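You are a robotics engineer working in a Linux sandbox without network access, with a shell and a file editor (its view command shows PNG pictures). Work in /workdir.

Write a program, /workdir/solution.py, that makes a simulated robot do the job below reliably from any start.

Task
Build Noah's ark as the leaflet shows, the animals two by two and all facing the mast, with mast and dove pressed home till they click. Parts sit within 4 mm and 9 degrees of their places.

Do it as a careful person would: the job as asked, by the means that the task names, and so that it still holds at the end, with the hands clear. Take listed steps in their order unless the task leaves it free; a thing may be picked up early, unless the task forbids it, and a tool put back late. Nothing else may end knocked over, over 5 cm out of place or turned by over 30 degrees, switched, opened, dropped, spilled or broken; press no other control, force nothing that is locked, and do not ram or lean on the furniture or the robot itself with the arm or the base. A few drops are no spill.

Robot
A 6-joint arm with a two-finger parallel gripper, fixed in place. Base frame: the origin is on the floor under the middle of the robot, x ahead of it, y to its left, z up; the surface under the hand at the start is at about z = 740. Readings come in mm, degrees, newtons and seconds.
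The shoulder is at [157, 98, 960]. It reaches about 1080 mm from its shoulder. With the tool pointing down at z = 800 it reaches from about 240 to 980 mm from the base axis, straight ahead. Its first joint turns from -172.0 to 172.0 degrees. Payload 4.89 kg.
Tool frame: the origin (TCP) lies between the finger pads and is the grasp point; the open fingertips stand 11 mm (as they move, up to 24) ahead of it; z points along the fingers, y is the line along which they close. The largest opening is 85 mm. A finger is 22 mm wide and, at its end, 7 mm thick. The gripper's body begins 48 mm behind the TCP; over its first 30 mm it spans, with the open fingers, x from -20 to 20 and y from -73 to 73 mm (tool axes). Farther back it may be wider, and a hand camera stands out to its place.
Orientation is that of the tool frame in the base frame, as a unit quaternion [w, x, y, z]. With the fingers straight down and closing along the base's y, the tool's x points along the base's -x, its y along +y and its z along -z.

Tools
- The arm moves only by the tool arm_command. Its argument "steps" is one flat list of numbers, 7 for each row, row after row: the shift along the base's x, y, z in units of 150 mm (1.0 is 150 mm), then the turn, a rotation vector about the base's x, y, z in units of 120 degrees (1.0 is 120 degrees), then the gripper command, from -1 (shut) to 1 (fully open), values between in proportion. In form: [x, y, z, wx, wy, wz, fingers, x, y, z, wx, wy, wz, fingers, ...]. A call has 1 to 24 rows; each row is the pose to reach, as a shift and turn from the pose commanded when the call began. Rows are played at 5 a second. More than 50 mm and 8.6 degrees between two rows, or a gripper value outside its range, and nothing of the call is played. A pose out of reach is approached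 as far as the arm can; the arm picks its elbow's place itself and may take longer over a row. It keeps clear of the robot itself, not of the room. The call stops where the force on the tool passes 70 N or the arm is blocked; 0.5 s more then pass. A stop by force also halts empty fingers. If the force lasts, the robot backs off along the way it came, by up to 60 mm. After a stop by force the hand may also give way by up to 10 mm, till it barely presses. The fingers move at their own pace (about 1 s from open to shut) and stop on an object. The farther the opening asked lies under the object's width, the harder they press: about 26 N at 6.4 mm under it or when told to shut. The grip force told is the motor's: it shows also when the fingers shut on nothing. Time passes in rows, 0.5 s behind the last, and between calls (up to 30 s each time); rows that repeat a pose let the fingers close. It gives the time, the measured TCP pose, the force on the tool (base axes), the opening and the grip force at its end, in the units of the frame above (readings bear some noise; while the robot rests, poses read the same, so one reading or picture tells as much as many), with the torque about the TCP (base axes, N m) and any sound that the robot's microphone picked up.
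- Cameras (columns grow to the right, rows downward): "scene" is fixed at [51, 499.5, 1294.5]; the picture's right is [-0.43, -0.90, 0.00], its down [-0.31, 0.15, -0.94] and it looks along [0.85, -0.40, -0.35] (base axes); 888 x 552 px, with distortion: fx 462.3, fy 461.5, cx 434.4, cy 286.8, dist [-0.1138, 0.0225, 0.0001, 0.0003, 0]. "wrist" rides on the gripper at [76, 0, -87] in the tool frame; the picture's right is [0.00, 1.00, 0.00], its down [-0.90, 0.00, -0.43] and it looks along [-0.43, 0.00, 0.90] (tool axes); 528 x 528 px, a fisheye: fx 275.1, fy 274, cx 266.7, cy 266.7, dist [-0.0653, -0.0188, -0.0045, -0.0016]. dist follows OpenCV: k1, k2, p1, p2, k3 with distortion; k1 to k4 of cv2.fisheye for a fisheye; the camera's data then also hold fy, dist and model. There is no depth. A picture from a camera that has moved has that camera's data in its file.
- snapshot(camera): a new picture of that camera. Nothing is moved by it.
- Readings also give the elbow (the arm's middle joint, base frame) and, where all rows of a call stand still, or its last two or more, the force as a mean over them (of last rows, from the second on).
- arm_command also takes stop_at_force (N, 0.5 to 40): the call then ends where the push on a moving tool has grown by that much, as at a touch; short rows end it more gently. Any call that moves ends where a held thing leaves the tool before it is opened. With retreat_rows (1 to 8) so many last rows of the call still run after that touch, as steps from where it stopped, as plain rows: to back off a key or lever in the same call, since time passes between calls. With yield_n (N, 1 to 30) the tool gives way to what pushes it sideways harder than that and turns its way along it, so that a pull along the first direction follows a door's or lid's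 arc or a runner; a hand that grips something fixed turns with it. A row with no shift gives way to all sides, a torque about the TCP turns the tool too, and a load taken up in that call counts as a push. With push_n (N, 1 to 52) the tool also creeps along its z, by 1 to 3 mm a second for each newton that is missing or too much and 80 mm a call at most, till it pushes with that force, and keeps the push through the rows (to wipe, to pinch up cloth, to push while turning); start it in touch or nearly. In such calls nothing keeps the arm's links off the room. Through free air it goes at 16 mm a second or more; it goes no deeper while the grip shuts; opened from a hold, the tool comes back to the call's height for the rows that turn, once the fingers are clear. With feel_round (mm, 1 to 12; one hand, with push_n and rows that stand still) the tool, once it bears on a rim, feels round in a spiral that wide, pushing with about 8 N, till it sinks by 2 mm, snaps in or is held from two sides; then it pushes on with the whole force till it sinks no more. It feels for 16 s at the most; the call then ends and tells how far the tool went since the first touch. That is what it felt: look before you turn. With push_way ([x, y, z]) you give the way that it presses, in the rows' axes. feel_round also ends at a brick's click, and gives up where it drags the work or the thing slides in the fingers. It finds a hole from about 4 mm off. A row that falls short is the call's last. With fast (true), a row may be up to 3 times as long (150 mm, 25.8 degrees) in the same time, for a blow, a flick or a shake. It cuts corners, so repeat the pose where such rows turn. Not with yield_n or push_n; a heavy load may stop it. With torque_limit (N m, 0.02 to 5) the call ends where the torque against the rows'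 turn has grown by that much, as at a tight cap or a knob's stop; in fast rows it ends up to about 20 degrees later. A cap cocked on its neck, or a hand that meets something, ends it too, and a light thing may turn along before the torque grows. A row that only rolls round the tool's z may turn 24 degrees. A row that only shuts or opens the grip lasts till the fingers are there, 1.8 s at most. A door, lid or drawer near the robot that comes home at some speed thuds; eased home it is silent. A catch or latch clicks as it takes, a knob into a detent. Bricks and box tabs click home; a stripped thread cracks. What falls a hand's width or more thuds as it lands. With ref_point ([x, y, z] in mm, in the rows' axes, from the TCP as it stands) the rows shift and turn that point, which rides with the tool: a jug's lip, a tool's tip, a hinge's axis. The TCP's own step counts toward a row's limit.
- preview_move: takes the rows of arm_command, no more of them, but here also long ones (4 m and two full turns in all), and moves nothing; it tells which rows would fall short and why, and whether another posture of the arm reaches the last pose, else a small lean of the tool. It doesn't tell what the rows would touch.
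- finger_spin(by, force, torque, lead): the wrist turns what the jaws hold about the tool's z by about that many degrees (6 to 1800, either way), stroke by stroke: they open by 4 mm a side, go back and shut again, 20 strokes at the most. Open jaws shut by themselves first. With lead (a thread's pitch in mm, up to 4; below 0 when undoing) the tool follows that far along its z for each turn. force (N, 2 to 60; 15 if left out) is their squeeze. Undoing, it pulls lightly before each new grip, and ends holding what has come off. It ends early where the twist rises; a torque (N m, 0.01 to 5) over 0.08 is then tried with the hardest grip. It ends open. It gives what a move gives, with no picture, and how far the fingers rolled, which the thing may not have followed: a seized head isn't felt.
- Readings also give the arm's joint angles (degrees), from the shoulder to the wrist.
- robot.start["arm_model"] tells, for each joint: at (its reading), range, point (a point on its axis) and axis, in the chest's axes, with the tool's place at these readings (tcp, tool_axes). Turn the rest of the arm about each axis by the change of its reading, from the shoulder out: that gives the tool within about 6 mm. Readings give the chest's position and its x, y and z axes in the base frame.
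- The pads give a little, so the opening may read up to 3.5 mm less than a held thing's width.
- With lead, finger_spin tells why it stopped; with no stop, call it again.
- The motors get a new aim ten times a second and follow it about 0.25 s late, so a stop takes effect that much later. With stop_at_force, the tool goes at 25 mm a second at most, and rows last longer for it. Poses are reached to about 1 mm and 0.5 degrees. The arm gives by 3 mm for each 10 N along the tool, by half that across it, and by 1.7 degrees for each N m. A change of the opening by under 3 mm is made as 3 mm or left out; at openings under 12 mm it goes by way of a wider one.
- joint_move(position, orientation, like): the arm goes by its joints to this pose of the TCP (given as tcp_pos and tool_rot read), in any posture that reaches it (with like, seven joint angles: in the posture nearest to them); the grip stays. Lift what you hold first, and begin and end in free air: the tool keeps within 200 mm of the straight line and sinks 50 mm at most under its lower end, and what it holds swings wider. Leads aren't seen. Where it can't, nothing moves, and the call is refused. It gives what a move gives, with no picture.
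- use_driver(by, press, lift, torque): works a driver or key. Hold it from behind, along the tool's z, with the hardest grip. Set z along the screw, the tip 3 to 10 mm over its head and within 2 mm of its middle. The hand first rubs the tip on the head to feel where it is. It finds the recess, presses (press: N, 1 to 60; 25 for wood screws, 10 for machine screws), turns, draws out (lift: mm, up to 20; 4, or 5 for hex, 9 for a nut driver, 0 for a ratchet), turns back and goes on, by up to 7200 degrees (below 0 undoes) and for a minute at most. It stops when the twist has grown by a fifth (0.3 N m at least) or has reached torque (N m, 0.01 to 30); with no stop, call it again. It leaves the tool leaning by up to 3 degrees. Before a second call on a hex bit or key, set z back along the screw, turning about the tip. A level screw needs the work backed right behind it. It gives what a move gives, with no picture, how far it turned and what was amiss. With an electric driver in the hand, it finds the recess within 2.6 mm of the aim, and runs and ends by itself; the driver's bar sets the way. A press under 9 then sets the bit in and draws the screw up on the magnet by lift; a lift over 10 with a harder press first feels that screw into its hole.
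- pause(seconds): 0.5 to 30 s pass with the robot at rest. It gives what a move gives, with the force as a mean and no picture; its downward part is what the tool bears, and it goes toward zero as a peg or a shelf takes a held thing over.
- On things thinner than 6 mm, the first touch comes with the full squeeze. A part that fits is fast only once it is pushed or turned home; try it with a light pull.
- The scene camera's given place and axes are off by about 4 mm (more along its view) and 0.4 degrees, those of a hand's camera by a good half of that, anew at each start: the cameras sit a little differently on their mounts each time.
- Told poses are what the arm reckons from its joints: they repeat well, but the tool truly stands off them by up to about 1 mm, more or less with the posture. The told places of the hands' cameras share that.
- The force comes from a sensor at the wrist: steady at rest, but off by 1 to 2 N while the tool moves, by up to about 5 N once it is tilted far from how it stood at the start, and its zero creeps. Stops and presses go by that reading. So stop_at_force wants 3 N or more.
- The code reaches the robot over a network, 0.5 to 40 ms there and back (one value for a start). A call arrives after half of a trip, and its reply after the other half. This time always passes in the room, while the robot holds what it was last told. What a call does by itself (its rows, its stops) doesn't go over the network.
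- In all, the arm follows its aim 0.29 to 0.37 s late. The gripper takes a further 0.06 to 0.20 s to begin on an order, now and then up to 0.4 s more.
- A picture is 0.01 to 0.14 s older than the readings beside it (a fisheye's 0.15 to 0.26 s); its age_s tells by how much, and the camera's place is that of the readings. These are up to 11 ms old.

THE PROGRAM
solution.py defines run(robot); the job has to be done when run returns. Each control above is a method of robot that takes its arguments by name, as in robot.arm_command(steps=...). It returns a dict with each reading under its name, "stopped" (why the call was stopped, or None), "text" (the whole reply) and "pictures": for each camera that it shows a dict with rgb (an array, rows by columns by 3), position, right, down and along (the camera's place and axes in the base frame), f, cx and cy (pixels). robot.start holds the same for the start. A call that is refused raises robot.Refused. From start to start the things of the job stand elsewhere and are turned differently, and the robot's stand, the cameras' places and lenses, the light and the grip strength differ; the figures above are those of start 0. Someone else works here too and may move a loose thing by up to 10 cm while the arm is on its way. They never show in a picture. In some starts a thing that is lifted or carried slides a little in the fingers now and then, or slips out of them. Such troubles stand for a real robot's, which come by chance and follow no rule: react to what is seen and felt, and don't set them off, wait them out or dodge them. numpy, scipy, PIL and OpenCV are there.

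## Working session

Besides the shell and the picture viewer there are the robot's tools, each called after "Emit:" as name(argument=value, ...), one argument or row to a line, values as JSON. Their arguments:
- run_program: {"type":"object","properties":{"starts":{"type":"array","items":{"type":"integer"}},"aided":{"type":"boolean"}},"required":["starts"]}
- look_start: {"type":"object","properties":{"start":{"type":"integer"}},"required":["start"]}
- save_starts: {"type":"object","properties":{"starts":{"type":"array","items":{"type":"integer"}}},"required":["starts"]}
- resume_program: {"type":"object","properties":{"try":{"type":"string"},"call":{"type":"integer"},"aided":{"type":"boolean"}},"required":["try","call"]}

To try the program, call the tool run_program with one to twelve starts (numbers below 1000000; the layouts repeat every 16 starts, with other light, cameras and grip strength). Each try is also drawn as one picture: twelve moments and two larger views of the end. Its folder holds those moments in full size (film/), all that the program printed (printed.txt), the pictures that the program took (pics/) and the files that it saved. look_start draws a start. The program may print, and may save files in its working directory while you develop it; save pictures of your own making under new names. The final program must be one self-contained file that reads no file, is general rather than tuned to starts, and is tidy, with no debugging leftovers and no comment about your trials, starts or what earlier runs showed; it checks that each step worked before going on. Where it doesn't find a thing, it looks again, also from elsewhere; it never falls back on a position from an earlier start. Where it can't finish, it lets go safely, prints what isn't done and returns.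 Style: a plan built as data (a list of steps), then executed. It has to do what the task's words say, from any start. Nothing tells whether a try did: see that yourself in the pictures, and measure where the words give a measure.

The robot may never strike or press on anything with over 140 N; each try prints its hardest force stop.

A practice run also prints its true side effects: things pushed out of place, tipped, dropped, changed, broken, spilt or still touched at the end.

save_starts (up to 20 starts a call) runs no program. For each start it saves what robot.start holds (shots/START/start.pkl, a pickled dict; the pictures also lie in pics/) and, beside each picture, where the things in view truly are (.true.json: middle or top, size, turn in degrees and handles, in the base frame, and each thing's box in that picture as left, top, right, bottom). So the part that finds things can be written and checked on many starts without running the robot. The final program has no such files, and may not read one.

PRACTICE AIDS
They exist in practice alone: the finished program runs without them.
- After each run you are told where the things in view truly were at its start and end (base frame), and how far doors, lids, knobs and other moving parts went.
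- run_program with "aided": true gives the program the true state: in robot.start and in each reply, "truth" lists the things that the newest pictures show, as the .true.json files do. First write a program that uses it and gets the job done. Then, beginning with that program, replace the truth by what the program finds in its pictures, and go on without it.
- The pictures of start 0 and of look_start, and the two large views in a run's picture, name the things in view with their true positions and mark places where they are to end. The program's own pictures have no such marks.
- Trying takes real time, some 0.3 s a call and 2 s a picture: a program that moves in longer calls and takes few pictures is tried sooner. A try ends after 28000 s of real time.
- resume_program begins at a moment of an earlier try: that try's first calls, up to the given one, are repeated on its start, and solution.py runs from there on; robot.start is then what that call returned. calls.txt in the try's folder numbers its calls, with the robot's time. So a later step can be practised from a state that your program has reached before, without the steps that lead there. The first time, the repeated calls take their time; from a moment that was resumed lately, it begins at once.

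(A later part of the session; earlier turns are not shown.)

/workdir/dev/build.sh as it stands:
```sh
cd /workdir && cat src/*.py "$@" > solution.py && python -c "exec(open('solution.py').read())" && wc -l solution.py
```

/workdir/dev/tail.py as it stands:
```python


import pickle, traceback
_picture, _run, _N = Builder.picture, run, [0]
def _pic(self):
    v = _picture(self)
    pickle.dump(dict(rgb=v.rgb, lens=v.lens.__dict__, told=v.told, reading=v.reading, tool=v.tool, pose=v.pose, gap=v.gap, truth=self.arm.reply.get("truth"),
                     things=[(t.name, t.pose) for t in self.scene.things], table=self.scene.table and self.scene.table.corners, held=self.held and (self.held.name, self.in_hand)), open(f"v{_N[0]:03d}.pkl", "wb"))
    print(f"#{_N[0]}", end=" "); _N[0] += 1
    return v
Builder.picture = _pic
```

```bash
cd /workdir && cat src/40_arm.py src/50_plan.py
```

```text
# ---------------------------------------------------------------- the arm

class Trouble(Exception):
    """A step did not go as it should."""


class Hopeless(Trouble):
    """Trying the step again would not help."""


def hand_at(point, yaw, lean=0.0):
    """The tool pointing down at a point; the camera looks toward the yaw, and a lean tips the fingers that way."""
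    return shift(*point) @ turn(z=yaw) @ turn(y=180 - lean)


class Kinematics:
    """The arm's links, in the elbow-up posture in which it starts."""

    LOW = np.array([-165, -60, 12, 15, 25, -170])
    HIGH = np.array([165, 108, 150, 205, 155, 170])

    def __init__(self, start):
        model = start["arm_model"]
        points = np.array(model["point"]) + start["chest position"]
        tcp = np.array(model["tcp"]) + start["chest position"]
        across = np.array(model["axis"][1])
        self.root = points[0]
        self.upper, self.fore = (np.linalg.norm(np.cross(points[b] - points[a], across)) for a, b in ((1, 3), (3, 4)))
        self.link = abs((points[6] - points[5]) @ model["axis"][5])
        self.side = (points[5] - points[0]) @ across
        self.hand = (tcp - points[5]) @ model["axis"][6]

    def frames(self, q):
        """The poses of the elbow, the first wrist joint and the tool."""
        elbow = shift(*self.root) @ turn(z=q[0]) @ turn(y=q[1]) @ shift(z=self.upper) @ turn(y=q[2])
        wrist = elbow @ shift(z=self.fore) @ turn(y=-q[3])
        tool = wrist @ shift(self.link, self.side) @ turn(x=90 - q[4]) @ turn(z=-q[5]) @ shift(z=-self.hand)
        return elbow, wrist, tool @ turn(y=180)

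    def joints(self, tool, slack=0):
        """The joint angles for a tool pose, or None where they pass their limits by more than the slack."""
        centre = tool[:3, 3] - self.hand * tool[:3, 2] - self.root
        radius = np.hypot(centre[0], centre[1])
        if radius < self.side + 100:
            return None
        pan = np.degrees(np.arctan2(centre[1], centre[0]) - np.arcsin(self.side / radius))
        back = turn(z=-pan)[:3, :3]
        centre, axes = back @ centre, back @ tool[:3, :3]
        pitch = np.arctan2(axes[0, 2], -axes[2, 2])
        x, z = centre[0] - self.link * np.cos(pitch), centre[2] - self.link * np.sin(pitch)
        cosine = (x * x + z * z - self.upper ** 2 - self.fore ** 2) / (2 * self.upper * self.fore)
        if abs(cosine) > 1:
            return None
        bend = np.arccos(cosine)
        lean = np.arctan2(x, z) - np.arctan2(self.fore * np.sin(bend), self.upper + self.fore * cosine)
        link = np.array([np.cos(pitch), 0, np.sin(pitch)]) @ axes
        q = np.r_[pan, np.degrees([lean, bend, lean + bend + pitch, np.arccos(axes[1, 2]),
                                   np.arctan2(link[1], -link[0])])]
        return q if (q >= self.LOW - slack).all() and (q <= self.HIGH + slack).all() else None


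class Arm:
    """Plays tool poses on the robot and keeps track of the commanded pose."""

    OPEN = 85.0

    def __init__(self, robot):
        self.robot, self.links = robot, Kinematics(robot.start)
        self.reply, self.opening, self.clicks = robot.start, self.OPEN, 0
        self.pose = self.measured

    @property
    def measured(self):
        pose = shift(*self.reply["tcp_pos"])
        pose[:3, :3] = Rotation.from_quat(np.roll(self.reply["tool_rot"], -1)).as_matrix()
        return pose

    @property
    def gap(self):
        return self.reply["finger_gap"]

    @property
    def force(self):
        return np.array(self.reply.get("mean force", self.reply["wrist_force"]))

    def line(self, goal, step=40.0, start=None):
        """Rows along a straight line."""
        start = self.pose if start is None else start
        way, spin = goal[:3, 3] - start[:3, 3], turn_between(start, goal)
        count = int(max(np.linalg.norm(way) / step, np.linalg.norm(spin) / 8)) + 1
        return [shift(*(start[:3, 3] + way * part)) @ turn(*(spin * part)) @ shift(*-start[:3, 3]) @ start
                for part in np.arange(1, count + 1) / count]

    def play(self, poses, opening=None, **options):
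        """Runs through the poses; gives why the arm stopped early, or None."""
        self.opening = self.opening if opening is None else float(np.clip(opening, 0, self.OPEN))
        for first in range(0, len(poses), 24):
            rows, origin = poses[first:first + 24], self.pose
            steps = [[*(pose[:3, 3] - origin[:3, 3]) / 150, *turn_between(origin, pose) / 120,
                      2 * self.opening / self.OPEN - 1] for pose in rows]
            try:
                self.reply = self.robot.arm_command(steps=np.ravel(steps).tolist(), **options)
            except self.robot.Refused as refusal:
                raise Trouble(str(refusal)) from refusal
            self.clicks += any(sound in str(self.reply.get("heard")) for sound in ("click", "snap"))
            if self.reply.get("heard"): log("   heard", self.reply["heard"])
            self._follow(rows[-1])
            if self.reply["stopped"]:
                return self.reply["stopped"]
        return None

    def _follow(self, aim):
        measured = self.measured
        distance, angle = apart(aim, measured)
        trust = 1.0 if distance > 2 or angle > 1 else 0.2
        self.pose = turn(*turn_between(aim, measured) * trust) @ aim
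        self.pose[:3, 3] = aim[:3, 3] + (measured[:3, 3] - aim[:3, 3]) * trust

    def move(self, goal, step=40.0, opening=None, **options):
        return self.play(self.line(goal, step), opening, **options)

    def feel(self, goal, force=4.0, step=4.0):
        """Lines up over a goal and goes down to it until something is touched; tells whether that happened."""
        self.pose = self.measured
        above = shift(z=self.pose[2, 3] - goal[2, 3]) @ goal
        return bool(self.play(self.line(above, step) + self.line(goal, step, above), stop_at_force=force))

    def press(self, force, **options):
        """Pushes straight down with a force, and then eases off."""
        idle = self.force[2]
        self.play([self.pose] * 10, push_n=force, push_way=[0, 0, -1], **options)
        log("   pushed", self.force, self.measured[2, 3], self.reply["stopped"])
        for _ in range(3):
            load = self.reply["wrist_force"][2] - idle
            if load > 3:
                self.play([shift(z=0.3 * (load - 1)) @ self.pose])
                log("   eased", self.force, self.measured[2, 3])

    def grip(self, opening):
        self.play([self.pose], opening)

    def rest(self):
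        self.reply = self.robot.pause(seconds=0.5)


# ---------------------------------------------------------------- grasps and ways

# For each part: its width in the fingers, how far down it the fingertips may go, and the places along it to grip.
GRIPS = {"lion": (14, 14, (0, -11, 11)), "elephant": (14, 16, (0, -11, 11)), "sheep": (14, 14, (0, -11, 11)),
         "giraffe": (14, 33, (2,)), "dove": (12, 18, (0,)), "gable": (6, 36, (0,)), "wall": (6, 20, (0, -32, 32)),
         "roof": (10, 36.5, (0, -20, 20, -40, 40)), "rainbow": (8, 100, (0,)), "blue doll": (20.5, 16, (0,)),
         "purple doll": (20.5, 16, (0,)), "mast": (12, 57, (0,)), "ring": (31, 3.5, (0,))}
LEANS = (0, 12, -12, 25, -25, 38, -38, 50, -50)
PICK_ROOM, RELEASE_ROOM = 12.0, 8.0


@dataclass(eq=False)
class Grasp:
    """Tool poses in a part's axes: once it is held, and before the shutting fingers have squared it up."""
    tool: np.ndarray
    approach: np.ndarray
    width: float
    opening: float
    cost: float
    exact: bool = True


def clearance(tool, boxes, points):
    """The least distance, up to 25, from points to boxes that ride with the tool."""
    local = np.float32(apply(inverse(tool), points))
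    local = local[((local > boxes[:, 0].min(0) - 25) & (local < boxes[:, 1].max(0) + 25)).all(1)][:, None]
    outside = np.maximum(np.float32(boxes[:, 0]) - local, local - np.float32(boxes[:, 1])).clip(0)
    return float(np.sqrt((outside ** 2).sum(2).min(initial=25 ** 2)))


def lowest(tool, boxes):
    return tool[2, 3] + np.minimum(boxes[:, 0] * tool[2, :3], boxes[:, 1] * tool[2, :3]).sum(1).min()


@lru_cache(None)
def grasps_of(name):
    """The ways to hold an upright part; the best first."""
    width, floor, places = GRIPS[name]
    back, grasps = shift(z=10 - fingertip(width)), []
    for x, yaw, lean in product(places, range(0, 360, 15 if name in ROUND else 180), LEANS):
        pinch = x, 0, floor + 10 * np.cos(np.radians(lean)) + 11 * np.sin(np.radians(abs(lean)))
        tool, cost = hand_at(pinch, yaw, lean) @ back, abs(x - places[0]) / 8 + abs(lean) / 8
        if clearance(tool, hand_boxes(width)[-3:], shape_of(name).skin) > 1:
            grasps.append(Grasp(tool, tool, width, width + PICK_ROOM, cost))
            for skew in (-25, 25) if name not in ROUND and abs(lean) > 30 else ():
                grasps.append(Grasp(tool, hand_at(pinch, yaw + skew, lean) @ back, width, width + 42, cost + 10, False))
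    return sorted(grasps, key=lambda grasp: grasp.cost)


def hover(name, pose, tool):
    """The pose straight above a tool pose at which the fingertips are clear of a part."""
    top = apply(pose, shape_of(name).corners)[:, 2].max()
    return shift(z=max(top + 12 - lowest(tool, hand_boxes(12)[:2]), 40)) @ tool


class Planner:
    """Finds grasps for a part, and ways, that keep clear of everything else in the scene."""

    def __init__(self, scene, links, part=None, without=None):
        self.scene, self.links, self.part = scene, links, part
        skins = [apply(thing.pose, thing.shape.skin) for thing in scene.things if thing not in (part, without)]
        self.points = np.concatenate(skins + [np.zeros((1, 3))])

    def access(self, pose, relative, opening):
        """The cost of coming straight down to a tool pose given in the part's axes; infinite where it can't be."""
        tool, boxes = pose @ relative, hand_boxes(opening)
        above = hover(self.part.name, pose, tool)
        if any(self.links.joints(end) is None for end in (tool, shift(z=25) @ above)):
            return np.inf
        if lowest(tool, boxes) < self.scene.level + 1 or lowest(tool, boxes[4:]) < self.scene.level + 6:
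            return np.inf
        points = self.points[self.points[:, 2] > lowest(tool, boxes) - 1.5]
        points = points[np.linalg.norm(points[:, :2] - apply(tool, (0, 0, -90))[:2], axis=1) < 220]
        least = 25
        for z in np.linspace(0, above[2, 3] - tool[2, 3], 4):
            least = min(least, clearance(shift(z=z) @ tool, boxes, points))
            if least < 1.5:
                return np.inf
        return max(20 / least - 2, 0)

    def best(self, start, goals, exact, limit=np.inf):
        """The cheapest way to take the part from a pose to one of the goals: cost, grasp and goal."""
        choice = limit, None, None
        for grasp in grasps_of(self.part.name):
            if grasp.cost + 0.5 >= choice[0]:
                break
            if not grasp.exact and (exact or self.part.holder):
                continue
            first = grasp.cost + self.access(start, grasp.approach, grasp.opening)
            for goal in goals:
                if first + 0.5 < choice[0]:
                    cost = first + self.access(goal, grasp.tool, grasp.width + RELEASE_ROOM)
                    choice = (cost, grasp, goal) if cost < choice[0] else choice
        return choice

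    def free_spots(self, *near):
        """Places on the table with room for the part, those handy to some poses first; each in many turns."""
        scene, size = self.scene, np.linalg.norm(self.part.shape.corners[:, :2], axis=1).max()
        free = cv2.erode(scene.cells(scene.table.corners), np.ones((9, 9)))
        for thing in scene.things:
            free &= 1 - scene.cells(apply(thing.pose, thing.shape.corners))
        room = cv2.distanceTransform(free, cv2.DIST_L2, 5) * scene.CELL - size
        way = sum(np.linalg.norm(scene.GRID - pose[:2, 3], axis=2) for pose in near)
        reach = np.linalg.norm(scene.GRID - self.links.root[:2], axis=2)
        cost = np.where(room > 8, way - 8 * room.clip(0, 40) + 2 * (abs(reach - 620) - 120).clip(0), np.inf)
        for _ in range(6):
            if cost.min() < np.inf:
                spot = scene.GRID[np.unravel_index(cost.argmin(), cost.shape)]
                yield [shift(*spot, scene.level) @ turn(z=yaw) for yaw in range(0, 360, 30)]
                cost[np.linalg.norm(scene.GRID - spot, axis=2) < 70] = np.inf

    def next_move(self, goals):
        """A grasp and a goal for the part; where no grasp serves both, a free spot from which to grasp it anew."""
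        direct, grasp, goal = self.best(self.part.pose, goals, True)
        choice = direct - 16, grasp, goal
        for rests in self.free_spots(self.part.pose, *goals[:1]) if choice[0] > 0 and self.graspable() else ():
            for rest in rests:
                there, grasp, _ = self.best(self.part.pose, [rest], False, choice[0])
                onward = self.best(rest, goals, True, choice[0] - there) if grasp and goals else (0, grasp)
                if onward[1]:
                    choice = there + onward[0], grasp, rest
            if choice[1]:
                break
        return choice[1:]

    def graspable(self):
        return any(self.access(self.part.pose, grasp.approach, grasp.opening) < np.inf
                   for grasp in grasps_of(self.part.name))

    def across(self, start, goal, straight=True, step=45.0):
        """Rows that turn the joints evenly; with straight, the TCP keeps to a line. None if out of reach."""
        ends = [self.links.joints(pose, slack=4) for pose in (start, goal)]
        if ends[0] is None or ends[1] is None:
            return None
        count = int(max(apart(start, goal)[0] / step, apart(start, goal)[1] / 8)) + 1
        while True:
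            rows = [start] + [self.links.frames(q)[2] for q in np.linspace(*ends, count + 1)[1:-1]] + [goal]
            if straight:
                rows = [shift(*(point - row[:3, 3])) @ row
                        for row, point in zip(rows, np.linspace(start[:3, 3], goal[:3, 3], count + 1))]
            if (np.array([apart(*pair) for pair in zip(rows, rows[1:])]) < (46, 8.1)).all():
                return rows[1:] if all(self.links.joints(row, slack=4) is not None for row in rows) else None
            count += 1 + count // 8

    def raised(self, pose, z):
        """A pose taken up to a height, with the fingers tipped outward if the arm needs that to reach."""
        top, (x, y) = shift(z=z - pose[2, 3]) @ pose, unit(pose[:2, 3] - self.links.root[:2])
        for lean in range(0, 30, 4):
            top[:3, :3] = (turn(y * lean, -x * lean) @ pose)[:3, :3]
            if self.links.joints(top, slack=2) is not None:
                break
        return top

    def clear(self, rows, boxes, margins):
        points = self.points[self.points[:, 2] > min(lowest(row, boxes) for row in rows) - 25]
        return all(min(clearance(row, boxes, points), lowest(row, boxes) - self.scene.level) > margin
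                   for row, margin in zip(rows, margins))

    def way(self, start, goal, boxes):
        """The lowest clear way from one pose to another: the rows up, across and down."""
        high = max(start[2, 3], goal[2, 3])
        for margin, z, straight in product((16, 5), np.arange(high, max(high, TABLE_Z + 380) + 1, 15), (True, False)):
            first, last = self.raised(start, z), self.raised(goal, z)
            legs = [self.across(start, first, step=30), self.across(first, last, straight), self.across(last, goal, step=25)]
            if any(leg is None for leg in legs):
                continue
            rows = [first] + legs[1]
            rows += [shift(*(a[:3, 3] - b[:3, 3]) / 2) @ b for a, b in zip(rows, rows[1:])]
            margins = [min(margin, *(1 + 0.4 * sum(apart(row, end)) for end in (start, goal, first, last)))
                       for row in rows]
            if self.clear(rows, boxes, margins):
                return legs
        raise Trouble("there is no clear way")
```

```bash
cd /workdir && cat src/60_build.py
```

```text
# ---------------------------------------------------------------- the job

@dataclass(frozen=True)
class Step:
    """A part, where its foot goes in the hull's axes, how deep it goes in, and the part that takes it."""
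    part: str
    at: tuple
    depth: float = 10.0
    yaw: float = 0.0
    clicks: bool = False
    on: str = "hull"

    def seats(self, hull):
        """The poses in which the part is rightly in place."""
        every = 30 if self.part in ("mast", "ring") else 180 if self.part in REVERSIBLE else 360
        return [hull @ shift(*self.at) @ turn(z=self.yaw + spin) for spin in range(0, 360, every)]


PLAN = [
    Step("gable", (36, 0, 36), yaw=90),
    Step("gable", (-36, 0, 36), yaw=90),
    Step("wall", (0, 26, 46), depth=42, on="gable"),
    Step("wall", (0, -26, 46), depth=42, on="gable"),
    Step("roof", (0, 0, 77), on="wall"),
    Step("giraffe", (88, 27, 36)),
    Step("giraffe", (88, -27, 36)),
    Step("elephant", (-88, 27, 36)),
    Step("elephant", (-88, -27, 36)),
    Step("lion", (141, 27, 36)),
    Step("lion", (141, -27, 36)),
    Step("sheep", (-141, 27, 36)),
    Step("sheep", (-141, -27, 36)),
    Step("purple doll", (-187, 21, 36)),
    Step("blue doll", (-187, -21, 36)),
    Step("mast", (187, 0, 36), clicks=True),
    Step("ring", (187, 0, 118), depth=44, on="mast"),
    Step("dove", (187, 0, 150), depth=12, clicks=True, on="ring"),
    Step("rainbow", (0, 60, 36)),
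]

# Tool poses for pictures: bearings from the robot for the first look, then x, y, z, yaw and lean about the hull.
FIRST_BEARINGS = ((-25, 20, 65), (40, 0, -45, -70))
CALIBRATION = ((-140, -20, 190, 0, 0), (-100, -20, 150, 90, 0), (0, -60, 170, 90, 25), (0, -20, 170, -160, 0),
               (100, -20, 150, 90, 0), (140, -20, 190, 180, 0))
SURVEY = ((300, 0, 230, 60, 0), (450, -190, 210, 90, 0), (230, -190, 210, 90, 0), (10, -190, 210, 90, 0),
          (-210, -190, 210, 90, 0), (-430, -190, 210, 90, 0), (-280, 0, 230, 90, 0))
INSPECTION = ((0, 30, 250, 90, 0), (-150, -60, 160, 70, 15), (0, -90, 170, 90, 25), (150, -70, 210, 105, 20))
PARKED = ((0, -170, 300, 90, 0),)
ATTEMPTS = 8


@dataclass
class Place:
    """A pose in a holder's axes, or on the table where there is no holder."""
    holder: Thing
    local: np.ndarray
    depth: float = 0.0
    clicks: bool = False

    @property
    def pose(self):
        return self.holder.pose @ self.local if self.holder else self.local


class Builder:
    """Carries out the steps."""

    def __init__(self, robot):
        self.robot, self.arm, self.eye, self.scene = robot, Arm(robot), Eye(), Scene()
        self.hull, self.done, self.lost_at = None, {}, []
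        self.held = self.grasp = self.in_hand = self.came_from = None

    # ---- moving and looking

    def planner(self, part=None, without=None):
        return Planner(self.scene, self.arm.links, part or self.held, without)

    def travel(self, goal, opening=None):
        """Goes up, across and down to a pose."""
        arm, boxes = self.arm, hand_boxes(min(self.arm.gap, Arm.OPEN))
        if self.held:
            corners = apply(self.in_hand, self.held.shape.corners)
            corners = np.r_[corners, corners - 6 * arm.pose[2, :3]]
            boxes = np.r_[boxes, [(corners.min(0), corners.max(0))]]
        elif opening:
            boxes = np.r_[boxes, hand_boxes(opening), hand_boxes((opening + arm.gap) / 2)]
        up, across, down = self.planner().way(arm.pose, goal, boxes)
        if opening and abs(opening - arm.gap) > 10 and apart(arm.pose, up[-1])[0] > 5:
            self.check(arm.play(up))
        else:
            across = up + up[-1:] + across
        self.check(arm.play(across + across[-1:] + down, opening))

    def check(self, stopped=None):
        """Raises if a move was stopped or the held part is gone."""
        if stopped:
            log("STOP", stopped, self.arm.gap, self.arm.reply.get("heard"))
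            self.arm.rest()
        if self.held and self.arm.gap < 2.5:
            self.lose(self.held, (self.arm.pose @ self.in_hand)[:3, 3])
            raise Trouble("it is not in the fingers")
        if stopped:
            raise Trouble(stopped)

    def lose(self, thing, where):
        log("LOST", thing.name, where)
        self.scene.remove(thing)
        self.lost_at.append(np.array(where))
        self.done = {step: part for step, part in self.done.items() if part in self.scene.things}
        if thing is self.held:
            self.held = None

    def picture(self):
        self.arm.rest()
        self.check()
        picture = self.robot.snapshot(camera="wrist")["pictures"]["wrist"]
        return self.eye.place(View(picture, self.arm.measured, min(self.arm.gap, Arm.OPEN)))

    def look(self):
        """A picture, after which the things that have left their places are forgotten."""
        view = self.picture()
        for thing in self.scene.gone(view):
            if thing not in (self.held, self.hull):
                self.lose(thing, thing.middle)
        return view

    def reach(self, pose):
        """Goes to a pose for a picture, or as near as the arm can; tells whether it got there."""
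        inward = unit(self.arm.links.root[:2] - pose[:2, 3])
        for back, up in ((0, 0), (0, 25), (30, 0), (-30, 25), (30, 60), (70, 0), (-70, 40), (120, 40), (200, 80)):
            goal = shift(*back * inward, up) @ pose
            if self.arm.links.joints(goal) is not None and self.planner().clear([goal], hand_boxes(Arm.OPEN), [12]):
                with suppress(Trouble):
                    self.travel(goal, None if self.held else Arm.OPEN)
                    return True
        return False

    def views_from(self, poses):
        return [self.picture() for pose in poses if self.reach(pose)]

    def stations(self, table):
        hull = self.hull.pose
        front = hull if hull[:2, 1] @ hull[:2, 3] > 0 else hull @ turn(z=180)
        return [front @ hand_at(row[:3], *row[3:]) for row in table]

    # ---- finding things

    def survey(self):
        """Finds the hull, calibrates the camera on it and finds everything else."""
        scene, views = self.scene, []
        for bearings in FIRST_BEARINGS:
            views += self.views_from([turn(z=bearing) @ hand_at((560, 0, TABLE_Z + 360), 0) for bearing in bearings])
            scene.find_table(views)
            hull = scene.find_flat("hull", views, range(0, 180, 3)) if scene.table else None
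            if hull is not None:
                break
        else:
            raise Trouble("the hull is not to be seen")
        self.hull = Thing("hull", hull)
        scene.things = [self.hull]
        close = self.views_from(self.stations(CALIBRATION))
        fits = [self.eye.calibrate(close, hull @ turn(z=spin)) for spin in (0, 180)]
        self.hull.pose = hull = self.eye.calibrate(close, max(fits, key=lambda pair: pair[1])[0])[0]
        log("hull", np.array([pair[1] for pair in fits]), hull[:3, 3], yaw_of(hull), self.eye.last)
        views = [self.eye.place(view) for view in views] + close + self.views_from(self.stations(SURVEY))
        scene.find_table(views)
        scene.find_boards(views, yaw_of(hull) + (hull[:2, 1] @ hull[:2, 3] < 0) * 180)
        self.find_missing(views, False)

    def missing(self):
        return list((Counter(step.part for step in PLAN) - Counter(thing.name for thing in self.scene.things)).elements())

    def find_missing(self, views, fallen):
        for holder in STOWED:
            self.scene.find_stowed(holder, self.missing(), views)
        self.scene.find_parts(self.missing(), views, fallen)

    def search(self, name):
        """Looks for lost things where they were last, and all over the table if the named part is still lacking."""
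        views = []
        while self.lost_at:
            x, y, _ = self.lost_at.pop()
            frame = shift(x, y, self.scene.level) @ turn(z=np.degrees(np.arctan2(y, x)))
            if self.missing():
                views += self.views_from([frame @ hand_at((40 - 60 * abs(side), 60 * side, 210), -50 * side) for side in (-1, 0, 1)])
                self.find_missing(views, True)
        if not self.loose(name):
            self.find_missing(views + self.views_from(self.stations(SURVEY + INSPECTION)), True)
        if not self.loose(name):
            raise Hopeless("it is not to be found")

    def loose(self, name):
        return [thing for thing in self.scene.named(name) if thing not in self.done.values()]

    def refit(self, thing, views, freedom, enough=0.5):
        """Corrects a thing's pose by close views; tells whether they show it there."""
        freedom = (*freedom[:5], 0 if thing.name in ROUND else freedom[5])
        pose, share = fit(thing.name, thing.pose, views, freedom, self.scene.solids(thing), (6, 3, 2), thing.pose)
        log("   refit", thing.name, (inverse(thing.pose) @ pose)[:3, 3], turn_between(np.eye(4), inverse(thing.pose) @ pose), share)
        if share > enough:
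            self.scene.move(thing, pose)
        return share > enough

    def find_hull_again(self):
        scene, hull = self.scene, self.hull
        views = self.views_from([shift(z=90) @ pose for pose in self.stations(SURVEY[2:5] + INSPECTION[:1])])
        pose = scene.find_flat("hull", views, yaw_of(hull.pose) + np.arange(-45, 46, 3))
        if pose is not None:
            scene.move(hull, fit("hull", pose, views, (9, 9, 0, 0, 0, 5), reaches=(10, 6, 3, 2))[0])

    def find_face(self, doll):
        """Looks round a doll until its eyes show, and turns its pose to them."""
        best, bearing = 0.0, np.degrees(np.arctan2(doll.pose[1, 3], doll.pose[0, 3]))
        for side in (0, 120, -120, -60, 60, 150, -150):
            for view in self.views_from([shift(*doll.pose[:3, 3]) @ turn(z=bearing + side) @ hand_at((-50, 0, 75), 0, 12)]):
                if not self.refit(doll, [view], (5, 5, 0.2, 0, 0, 0)):
                    self.lose(doll, doll.middle)
                    raise Trouble("it has been moved")
                contrast, yaw = eyes(view, doll.pose)
                log("   eyes", side, contrast, yaw_of(doll.pose) + yaw)
                if contrast > best:
                    best, doll.pose = contrast, doll.pose @ turn(z=yaw)
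            if best > 0.2:
                break
        doll.faced = True

    # ---- handling a part

    def pick(self, thing, grasp):
        arm, holder, before = self.arm, thing.holder, thing.pose
        self.travel(hover(thing.name, before, before @ grasp.approach), grasp.opening)
        view = self.look()
        if thing not in self.scene.things:
            raise Trouble("it has been moved")
        if holder and holder is not self.hull and not self.refit(holder, [view], (5, 5, 0, 0, 0, 3)):
            self.lose(holder, holder.middle)
            raise Trouble(f"the {holder.name} has been moved")
        if not self.refit(thing, [view], (2, 1, 0.2, 0.5, 0.3, 1) if holder else (5, 5, 0.2, 0.1, 0.1, 8)):
            self.lose(thing, thing.middle)
            raise Trouble("it is not as it was seen")
        if max(apart(before, thing.pose)) > 5:
            raise Trouble("it has been moved")
        tool, above = thing.pose @ grasp.approach, arm.pose
        if arm.feel(tool, 5, 5) and apart(arm.measured, tool)[0] > 2.5:
            arm.move(above, 20)
            raise Trouble("the fingers met something")
        arm.grip(0)
        log("   grip", arm.gap, arm.force, (inverse(arm.measured) @ tool)[:3, 3])
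        if abs(arm.gap - grasp.width) > 3.6:
            arm.grip(grasp.opening)
            arm.move(above, 20)
            self.lose(thing, thing.middle)
            raise Trouble("the fingers missed it")
        self.in_hand = shift(*(inverse(arm.measured) @ tool)[:3, 3] * (1, 0, 1)) @ inverse(grasp.tool)
        self.came_from = Place(holder, inverse(holder.pose) @ thing.pose, 18) if holder else None
        self.held, self.grasp, thing.holder = thing, grasp, None
        self.check(arm.move(shift(z=25) @ arm.pose, 8))

    def weigh_up(self, view):
        """Measures how the part sits in the fingers."""
        thing, frame = self.held, shift(*view.tool[:3, 3]) @ turn(z=yaw_of(view.tool))
        fits = [fit(thing.name, shift(z=-slide) @ view.tool @ self.in_hand, [view], (0.15, 0.3, 6, 0.2, 0.3, 0.3),
                    self.scene.solids(thing), (6, 4, 2), frame) for slide in (0, 6)]
        pose, share = max(fits, key=lambda pair: pair[1])
        if share < 0.7:
            freer = fit(thing.name, pose, [view], (4, 0.3, 6, 0.2, 10, 0.3), self.scene.solids(thing), (10, 6, 4, 2), frame)
            pose, share = freer if freer[1] > share + 0.12 else (pose, share)
        change = inverse(frame) @ pose @ inverse(view.tool @ self.in_hand) @ frame
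        log("   in hand", change[:3, 3], turn_between(np.eye(4), change), share)
        if share > 0.45:
            self.in_hand = inverse(view.tool) @ pose
        thing.pose = view.tool @ self.in_hand

    def tool_for(self, pose, above=0.0):
        return shift(z=above) @ pose @ inverse(self.in_hand)

    def height_over(self, pose):
        return (self.arm.measured @ self.in_hand)[2, 3] - pose[2, 3]

    def put(self, place):
        """Puts the held part in a place and lets go of it."""
        arm, thing = self.arm, self.held
        for _ in range(2):
            self.travel(self.tool_for(place.pose, place.depth + 25))
            view = self.look()
            self.weigh_up(view)
            if not place.holder or self.refit(place.holder, [view], (5, 5, 0, 0, 0, 2), 0.65):
                break
            self.find_hull_again()
        self.check(arm.move(self.tool_for(place.pose, place.depth + 9), 10))
        self.lower(place)
        pose = shift(z=max(self.height_over(place.pose), 0)) @ place.pose
        arm.grip(self.grasp.width + RELEASE_ROOM)
        self.held, thing.pose, thing.holder = None, pose, place.holder
        self.check(arm.move(hover(thing.name, pose, arm.pose), 15))

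    def lower(self, place):
        """Lowers the held part until it is home, feeling for the way in."""
        arm, seat, clicks = self.arm, place.pose, self.arm.clicks
        for x, y in ((0, 0), (0, 0), (1.5, 0), (-1.5, 0), (0, 1.5), (0, -1.5), (3, 0), (-3, 0)):
            aim = shift(*unit(arm.pose[:2, 0]) * x + arm.pose[:2, 1] * y) @ self.tool_for(seat, -4)
            touched = arm.feel(aim)
            log("   feel", x, y, touched, arm.force, (inverse(seat) @ arm.measured @ self.in_hand)[:3, 3])
            self.check()
            if not place.holder:
                return
            before = np.inf
            while 1.5 < self.height_over(seat) < before - 1:
                before = self.height_over(seat)
                arm.press(8, yield_n=1)
                log("   ease", arm.force, (inverse(seat) @ arm.measured @ self.in_hand)[:3, 3], turn_between(aim, arm.measured))
                self.check()
            if self.height_over(seat) > (place.depth - 3 if place.clicks else 2.5):
                self.weigh_up(self.picture())
            for force in (26, 36, 48) if place.clicks and self.height_over(seat) < place.depth - 3 else ():
                arm.press(force, yield_n=3)
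                log("   press", arm.force, (inverse(seat) @ arm.measured @ self.in_hand)[:3, 3], turn_between(aim, arm.measured), arm.clicks)
                self.check()
                if arm.clicks > clicks:
                    return
            if self.height_over(seat) < 3.5 and not place.clicks:
                return
            self.check(arm.move(shift(z=5) @ arm.pose))
            view = self.picture()
            self.weigh_up(view)
            self.refit(place.holder, [view], (5, 5, 0, 0, 0, 2), 0.65)
            seat = place.pose
        self.check(arm.move(self.tool_for(seat, place.depth + 10), 10))
        raise Trouble("it does not go home")

    def let_go(self):
        """Puts the held part back where it was stowed, or down on a free spot."""
        if self.came_from and self.came_from.holder.name in STOWED:
            with suppress(Trouble):
                return self.put(self.came_from)
        planner = self.planner()
        for rests in planner.free_spots(self.arm.pose) if self.held else ():
            for rest in sorted(rests, key=lambda rest: apart(self.tool_for(rest), self.arm.pose)[1]):
                if self.held and planner.access(rest, inverse(self.in_hand), self.grasp.opening) < np.inf:
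                    with suppress(Trouble):
                        return self.put(Place(None, rest))

    # ---- the steps

    def in_place(self, step, thing, views):
        """Whether some views show a part in the step's place."""
        seen = self.refit(thing, views, (1, 1, 3, 1, 1, 1.5), 0.45)
        distance, angle = min((apart(seat, thing.pose) for seat in step.seats(self.hull.pose)), key=lambda pair: pair[1])
        log("   placed", thing.name, (inverse(self.hull.pose) @ thing.pose)[:3, 3] - step.at, angle)
        if not seen:
            self.lose(thing, thing.middle)
        return seen and distance < 4 and (tilt_of(thing.pose) if thing.name in ROUND else angle) < 7

    def advance(self, step):
        """Makes one move toward a step: its part to its place, or that part or a neighbour to a free spot."""
        self.search(step.part)
        seats, parts = step.seats(self.hull.pose), self.loose(step.part)
        for thing in parts:
            if "doll" in thing.name and not thing.faced and tilt_of(thing.pose) < 10:
                self.find_face(thing)
            grasp, goal = self.planner(thing).next_move(seats)
            if grasp:
                break
        else:
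            thing, grasp, goal = self.make_room(parts[0])
        log(thing.name, "t", self.arm.reply["t"], "grasp", grasp.tool[:3, 3], grasp.cost, goal[:3, 3])
        self.pick(thing, grasp)
        if not any(goal is seat for seat in seats):
            return self.put(Place(None, goal))
        local = step.seats(np.eye(4))[[goal is seat for seat in seats].index(True)]
        self.put(Place(self.hull, local, step.depth, step.clicks))
        if not self.in_place(step, thing, [self.look()]):
            raise Trouble("it does not sit right")
        self.done[step] = thing

    def make_room(self, part):
        """A move that takes away a neighbour which keeps the hand from a part."""
        movable = [thing for thing in self.scene.things if thing.name in GRIPS and not thing.holder and thing is not part]
        near = [thing for thing in movable if np.linalg.norm(thing.middle - part.middle) < 130]
        for thing in sorted(near, key=lambda thing: (not self.planner(part, thing).graspable(), np.linalg.norm(thing.middle - part.middle))):
            grasp, goal = self.planner(thing).next_move([])
            if grasp:
                return thing, grasp, goal
        raise Hopeless("there is no way to grasp it")

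    def carry_out(self, step):
        for _ in range(ATTEMPTS):
            if step in self.done or any(other.part == step.on and other not in self.done for other in PLAN):
                return
            try:
                self.advance(step)
            except Trouble as trouble:
                print(f"{step.part}: {trouble}")
                if self.held:
                    self.let_go()
                if isinstance(trouble, Hopeless):
                    return

    def inspect(self):
        """Looks the ark over; steps whose parts are not in place count as undone again."""
        views = self.views_from(self.stations(INSPECTION))
        self.refit(self.hull, views, (5, 5, 0, 0, 0, 2))
        for step, thing in list(self.done.items()):
            if not self.in_place(step, thing, self.scene.best_views(views, thing.middle)):
                print(f"{step.part}: it is out of place")
                self.done.pop(step, None)


def run(robot):
    builder = Builder(robot)
    try:
        builder.survey()
        for _ in range(1):
            for step in PLAN:
                builder.carry_out(step)
            builder.inspect()
            if len(builder.done) == len(PLAN):
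                break
        builder.reach(*builder.stations(PARKED))
    except Trouble as trouble:
        print(f"Stopped: {trouble}")
    undone = [step.part for step in PLAN if step not in builder.done]
    print("Not in place: " + ", ".join(undone) if undone else "The ark is built.")
```

```bash
cd /workdir && sh dev/build.sh dev/tail.py && cat dev/lib.py dev/ed.py
```

```text
1675 solution.py
import pickle,sys,time,glob
for f in sorted(glob.glob('/workdir/src/*.py')): exec(compile(open(f).read(),f,'exec'))
np.set_printoptions(precision=2,suppress=True,linewidth=170)
def mkview(p):
    t=shift(*p['tcp']); t[:3,:3]=Rotation.from_quat(p['rot'],scalar_first=True).as_matrix(); return View(p,t,p.get('gap',85))
def overlay(v,items,centre=None,half=60,k=4,others=()):
    c=(v.project(apply(items[0][1],shape_of(items[0][0]).middle)) if centre is None else np.array(centre)).astype(int).clip(half,528-half)
    im=cv2.resize(v.rgb[c[1]-half:c[1]+half,c[0]-half:c[0]+half,::-1],None,fx=k,fy=k,interpolation=cv2.INTER_CUBIC)
    for n,p in items:
        at,px,nn,o=seen_edges(v,shape_of(n),p,others)
        for q,oo in zip(px,o): cv2.circle(im,tuple(((q-c+half+.5)*k).astype(int)),1,(0,0,255) if oo else (255,0,255),-1)
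    return im[::-1,::-1].copy()
def sheet(ims,cols,f='v/a.jpg'):
    ims=list(ims)
    while len(ims)%cols: ims.append(ims[0]*0)
    cv2.imwrite('/workdir/'+f,np.vstack([np.hstack(ims[i:i+cols]) for i in range(0,len(ims),cols)]))
TN={'ark hull':'hull','cabin gable':'gable','cabin wall':'wall','cabin roof':'roof','blue peg doll':'blue doll','purple peg doll':'purple doll'}
def truepose(t):
    n=TN.get(t['name'],t['name'].split()[-1]); return n,shift(*t['centre'][:2],t['foot_top_z'][0])@turn(z=t['yaw'])@shift(-shape_of(n).middle[0])
def sub(f,a,b):
    f='/workdir/src/'+f; s=open(f).read(); assert s.count(a)==1,(f,a,s.count(a)); open(f,'w').write(s.replace(a,b))
COL=dict(table=(200,160,120),pale=(255,255,255),wood=(90,160,210),floor=(150,150,200),orange=(0,100,255),yellow=(0,255,255),blue=(255,0,0),purple=(200,0,150),red=(0,0,255),teal=(160,160,0),green=(0,160,0),black=(40,40,40)); COL['lit wood']=(130,200,240)
def paintim(v): return np.uint8(sum(v.paints[n][...,None]/255.*np.array(c) for n,c in COL.items() if n in v.paints))[::-1,::-1]
def rv(run,i):
    d=pickle.load(open(f'/workdir/runs/{run}/v{i:03d}.pkl','rb')); v=View.__new__(View); v.lens=Lens.__new__(Lens); v.lens.__dict__.update(d['lens'])
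    for k in ('rgb','told','reading','tool','pose','gap'): setattr(v,k,d[k])
    v.hand=hand_shape(round(v.gap)); v.d=d; return v
def loadscene(s):
    th,tc=pickle.load(open(f'/workdir/dev/scene{s}.pkl','rb')); return mkscene(th,tc)
def mkscene(th,tc):
    sc=Scene(); sc.things=[Thing(n,p) for n,p in th]; sc.table=Shape(prism(cv2.convexHull(np.float32(tc[:,:2]))[:,0],2,720,740),spacing=60); return sc
K=Kinematics(pickle.load(open('/workdir/shots/0/start.pkl','rb')))
import glob
def sub(a,b):
    hits=[f for f in glob.glob('/workdir/src/*.py') if a in open(f).read()]
    assert len(hits)==1,(hits,a); s=open(hits[0]).read(); assert s.count(a)==1,(a,s.count(a)); open(hits[0],'w').write(s.replace(a,b))
```

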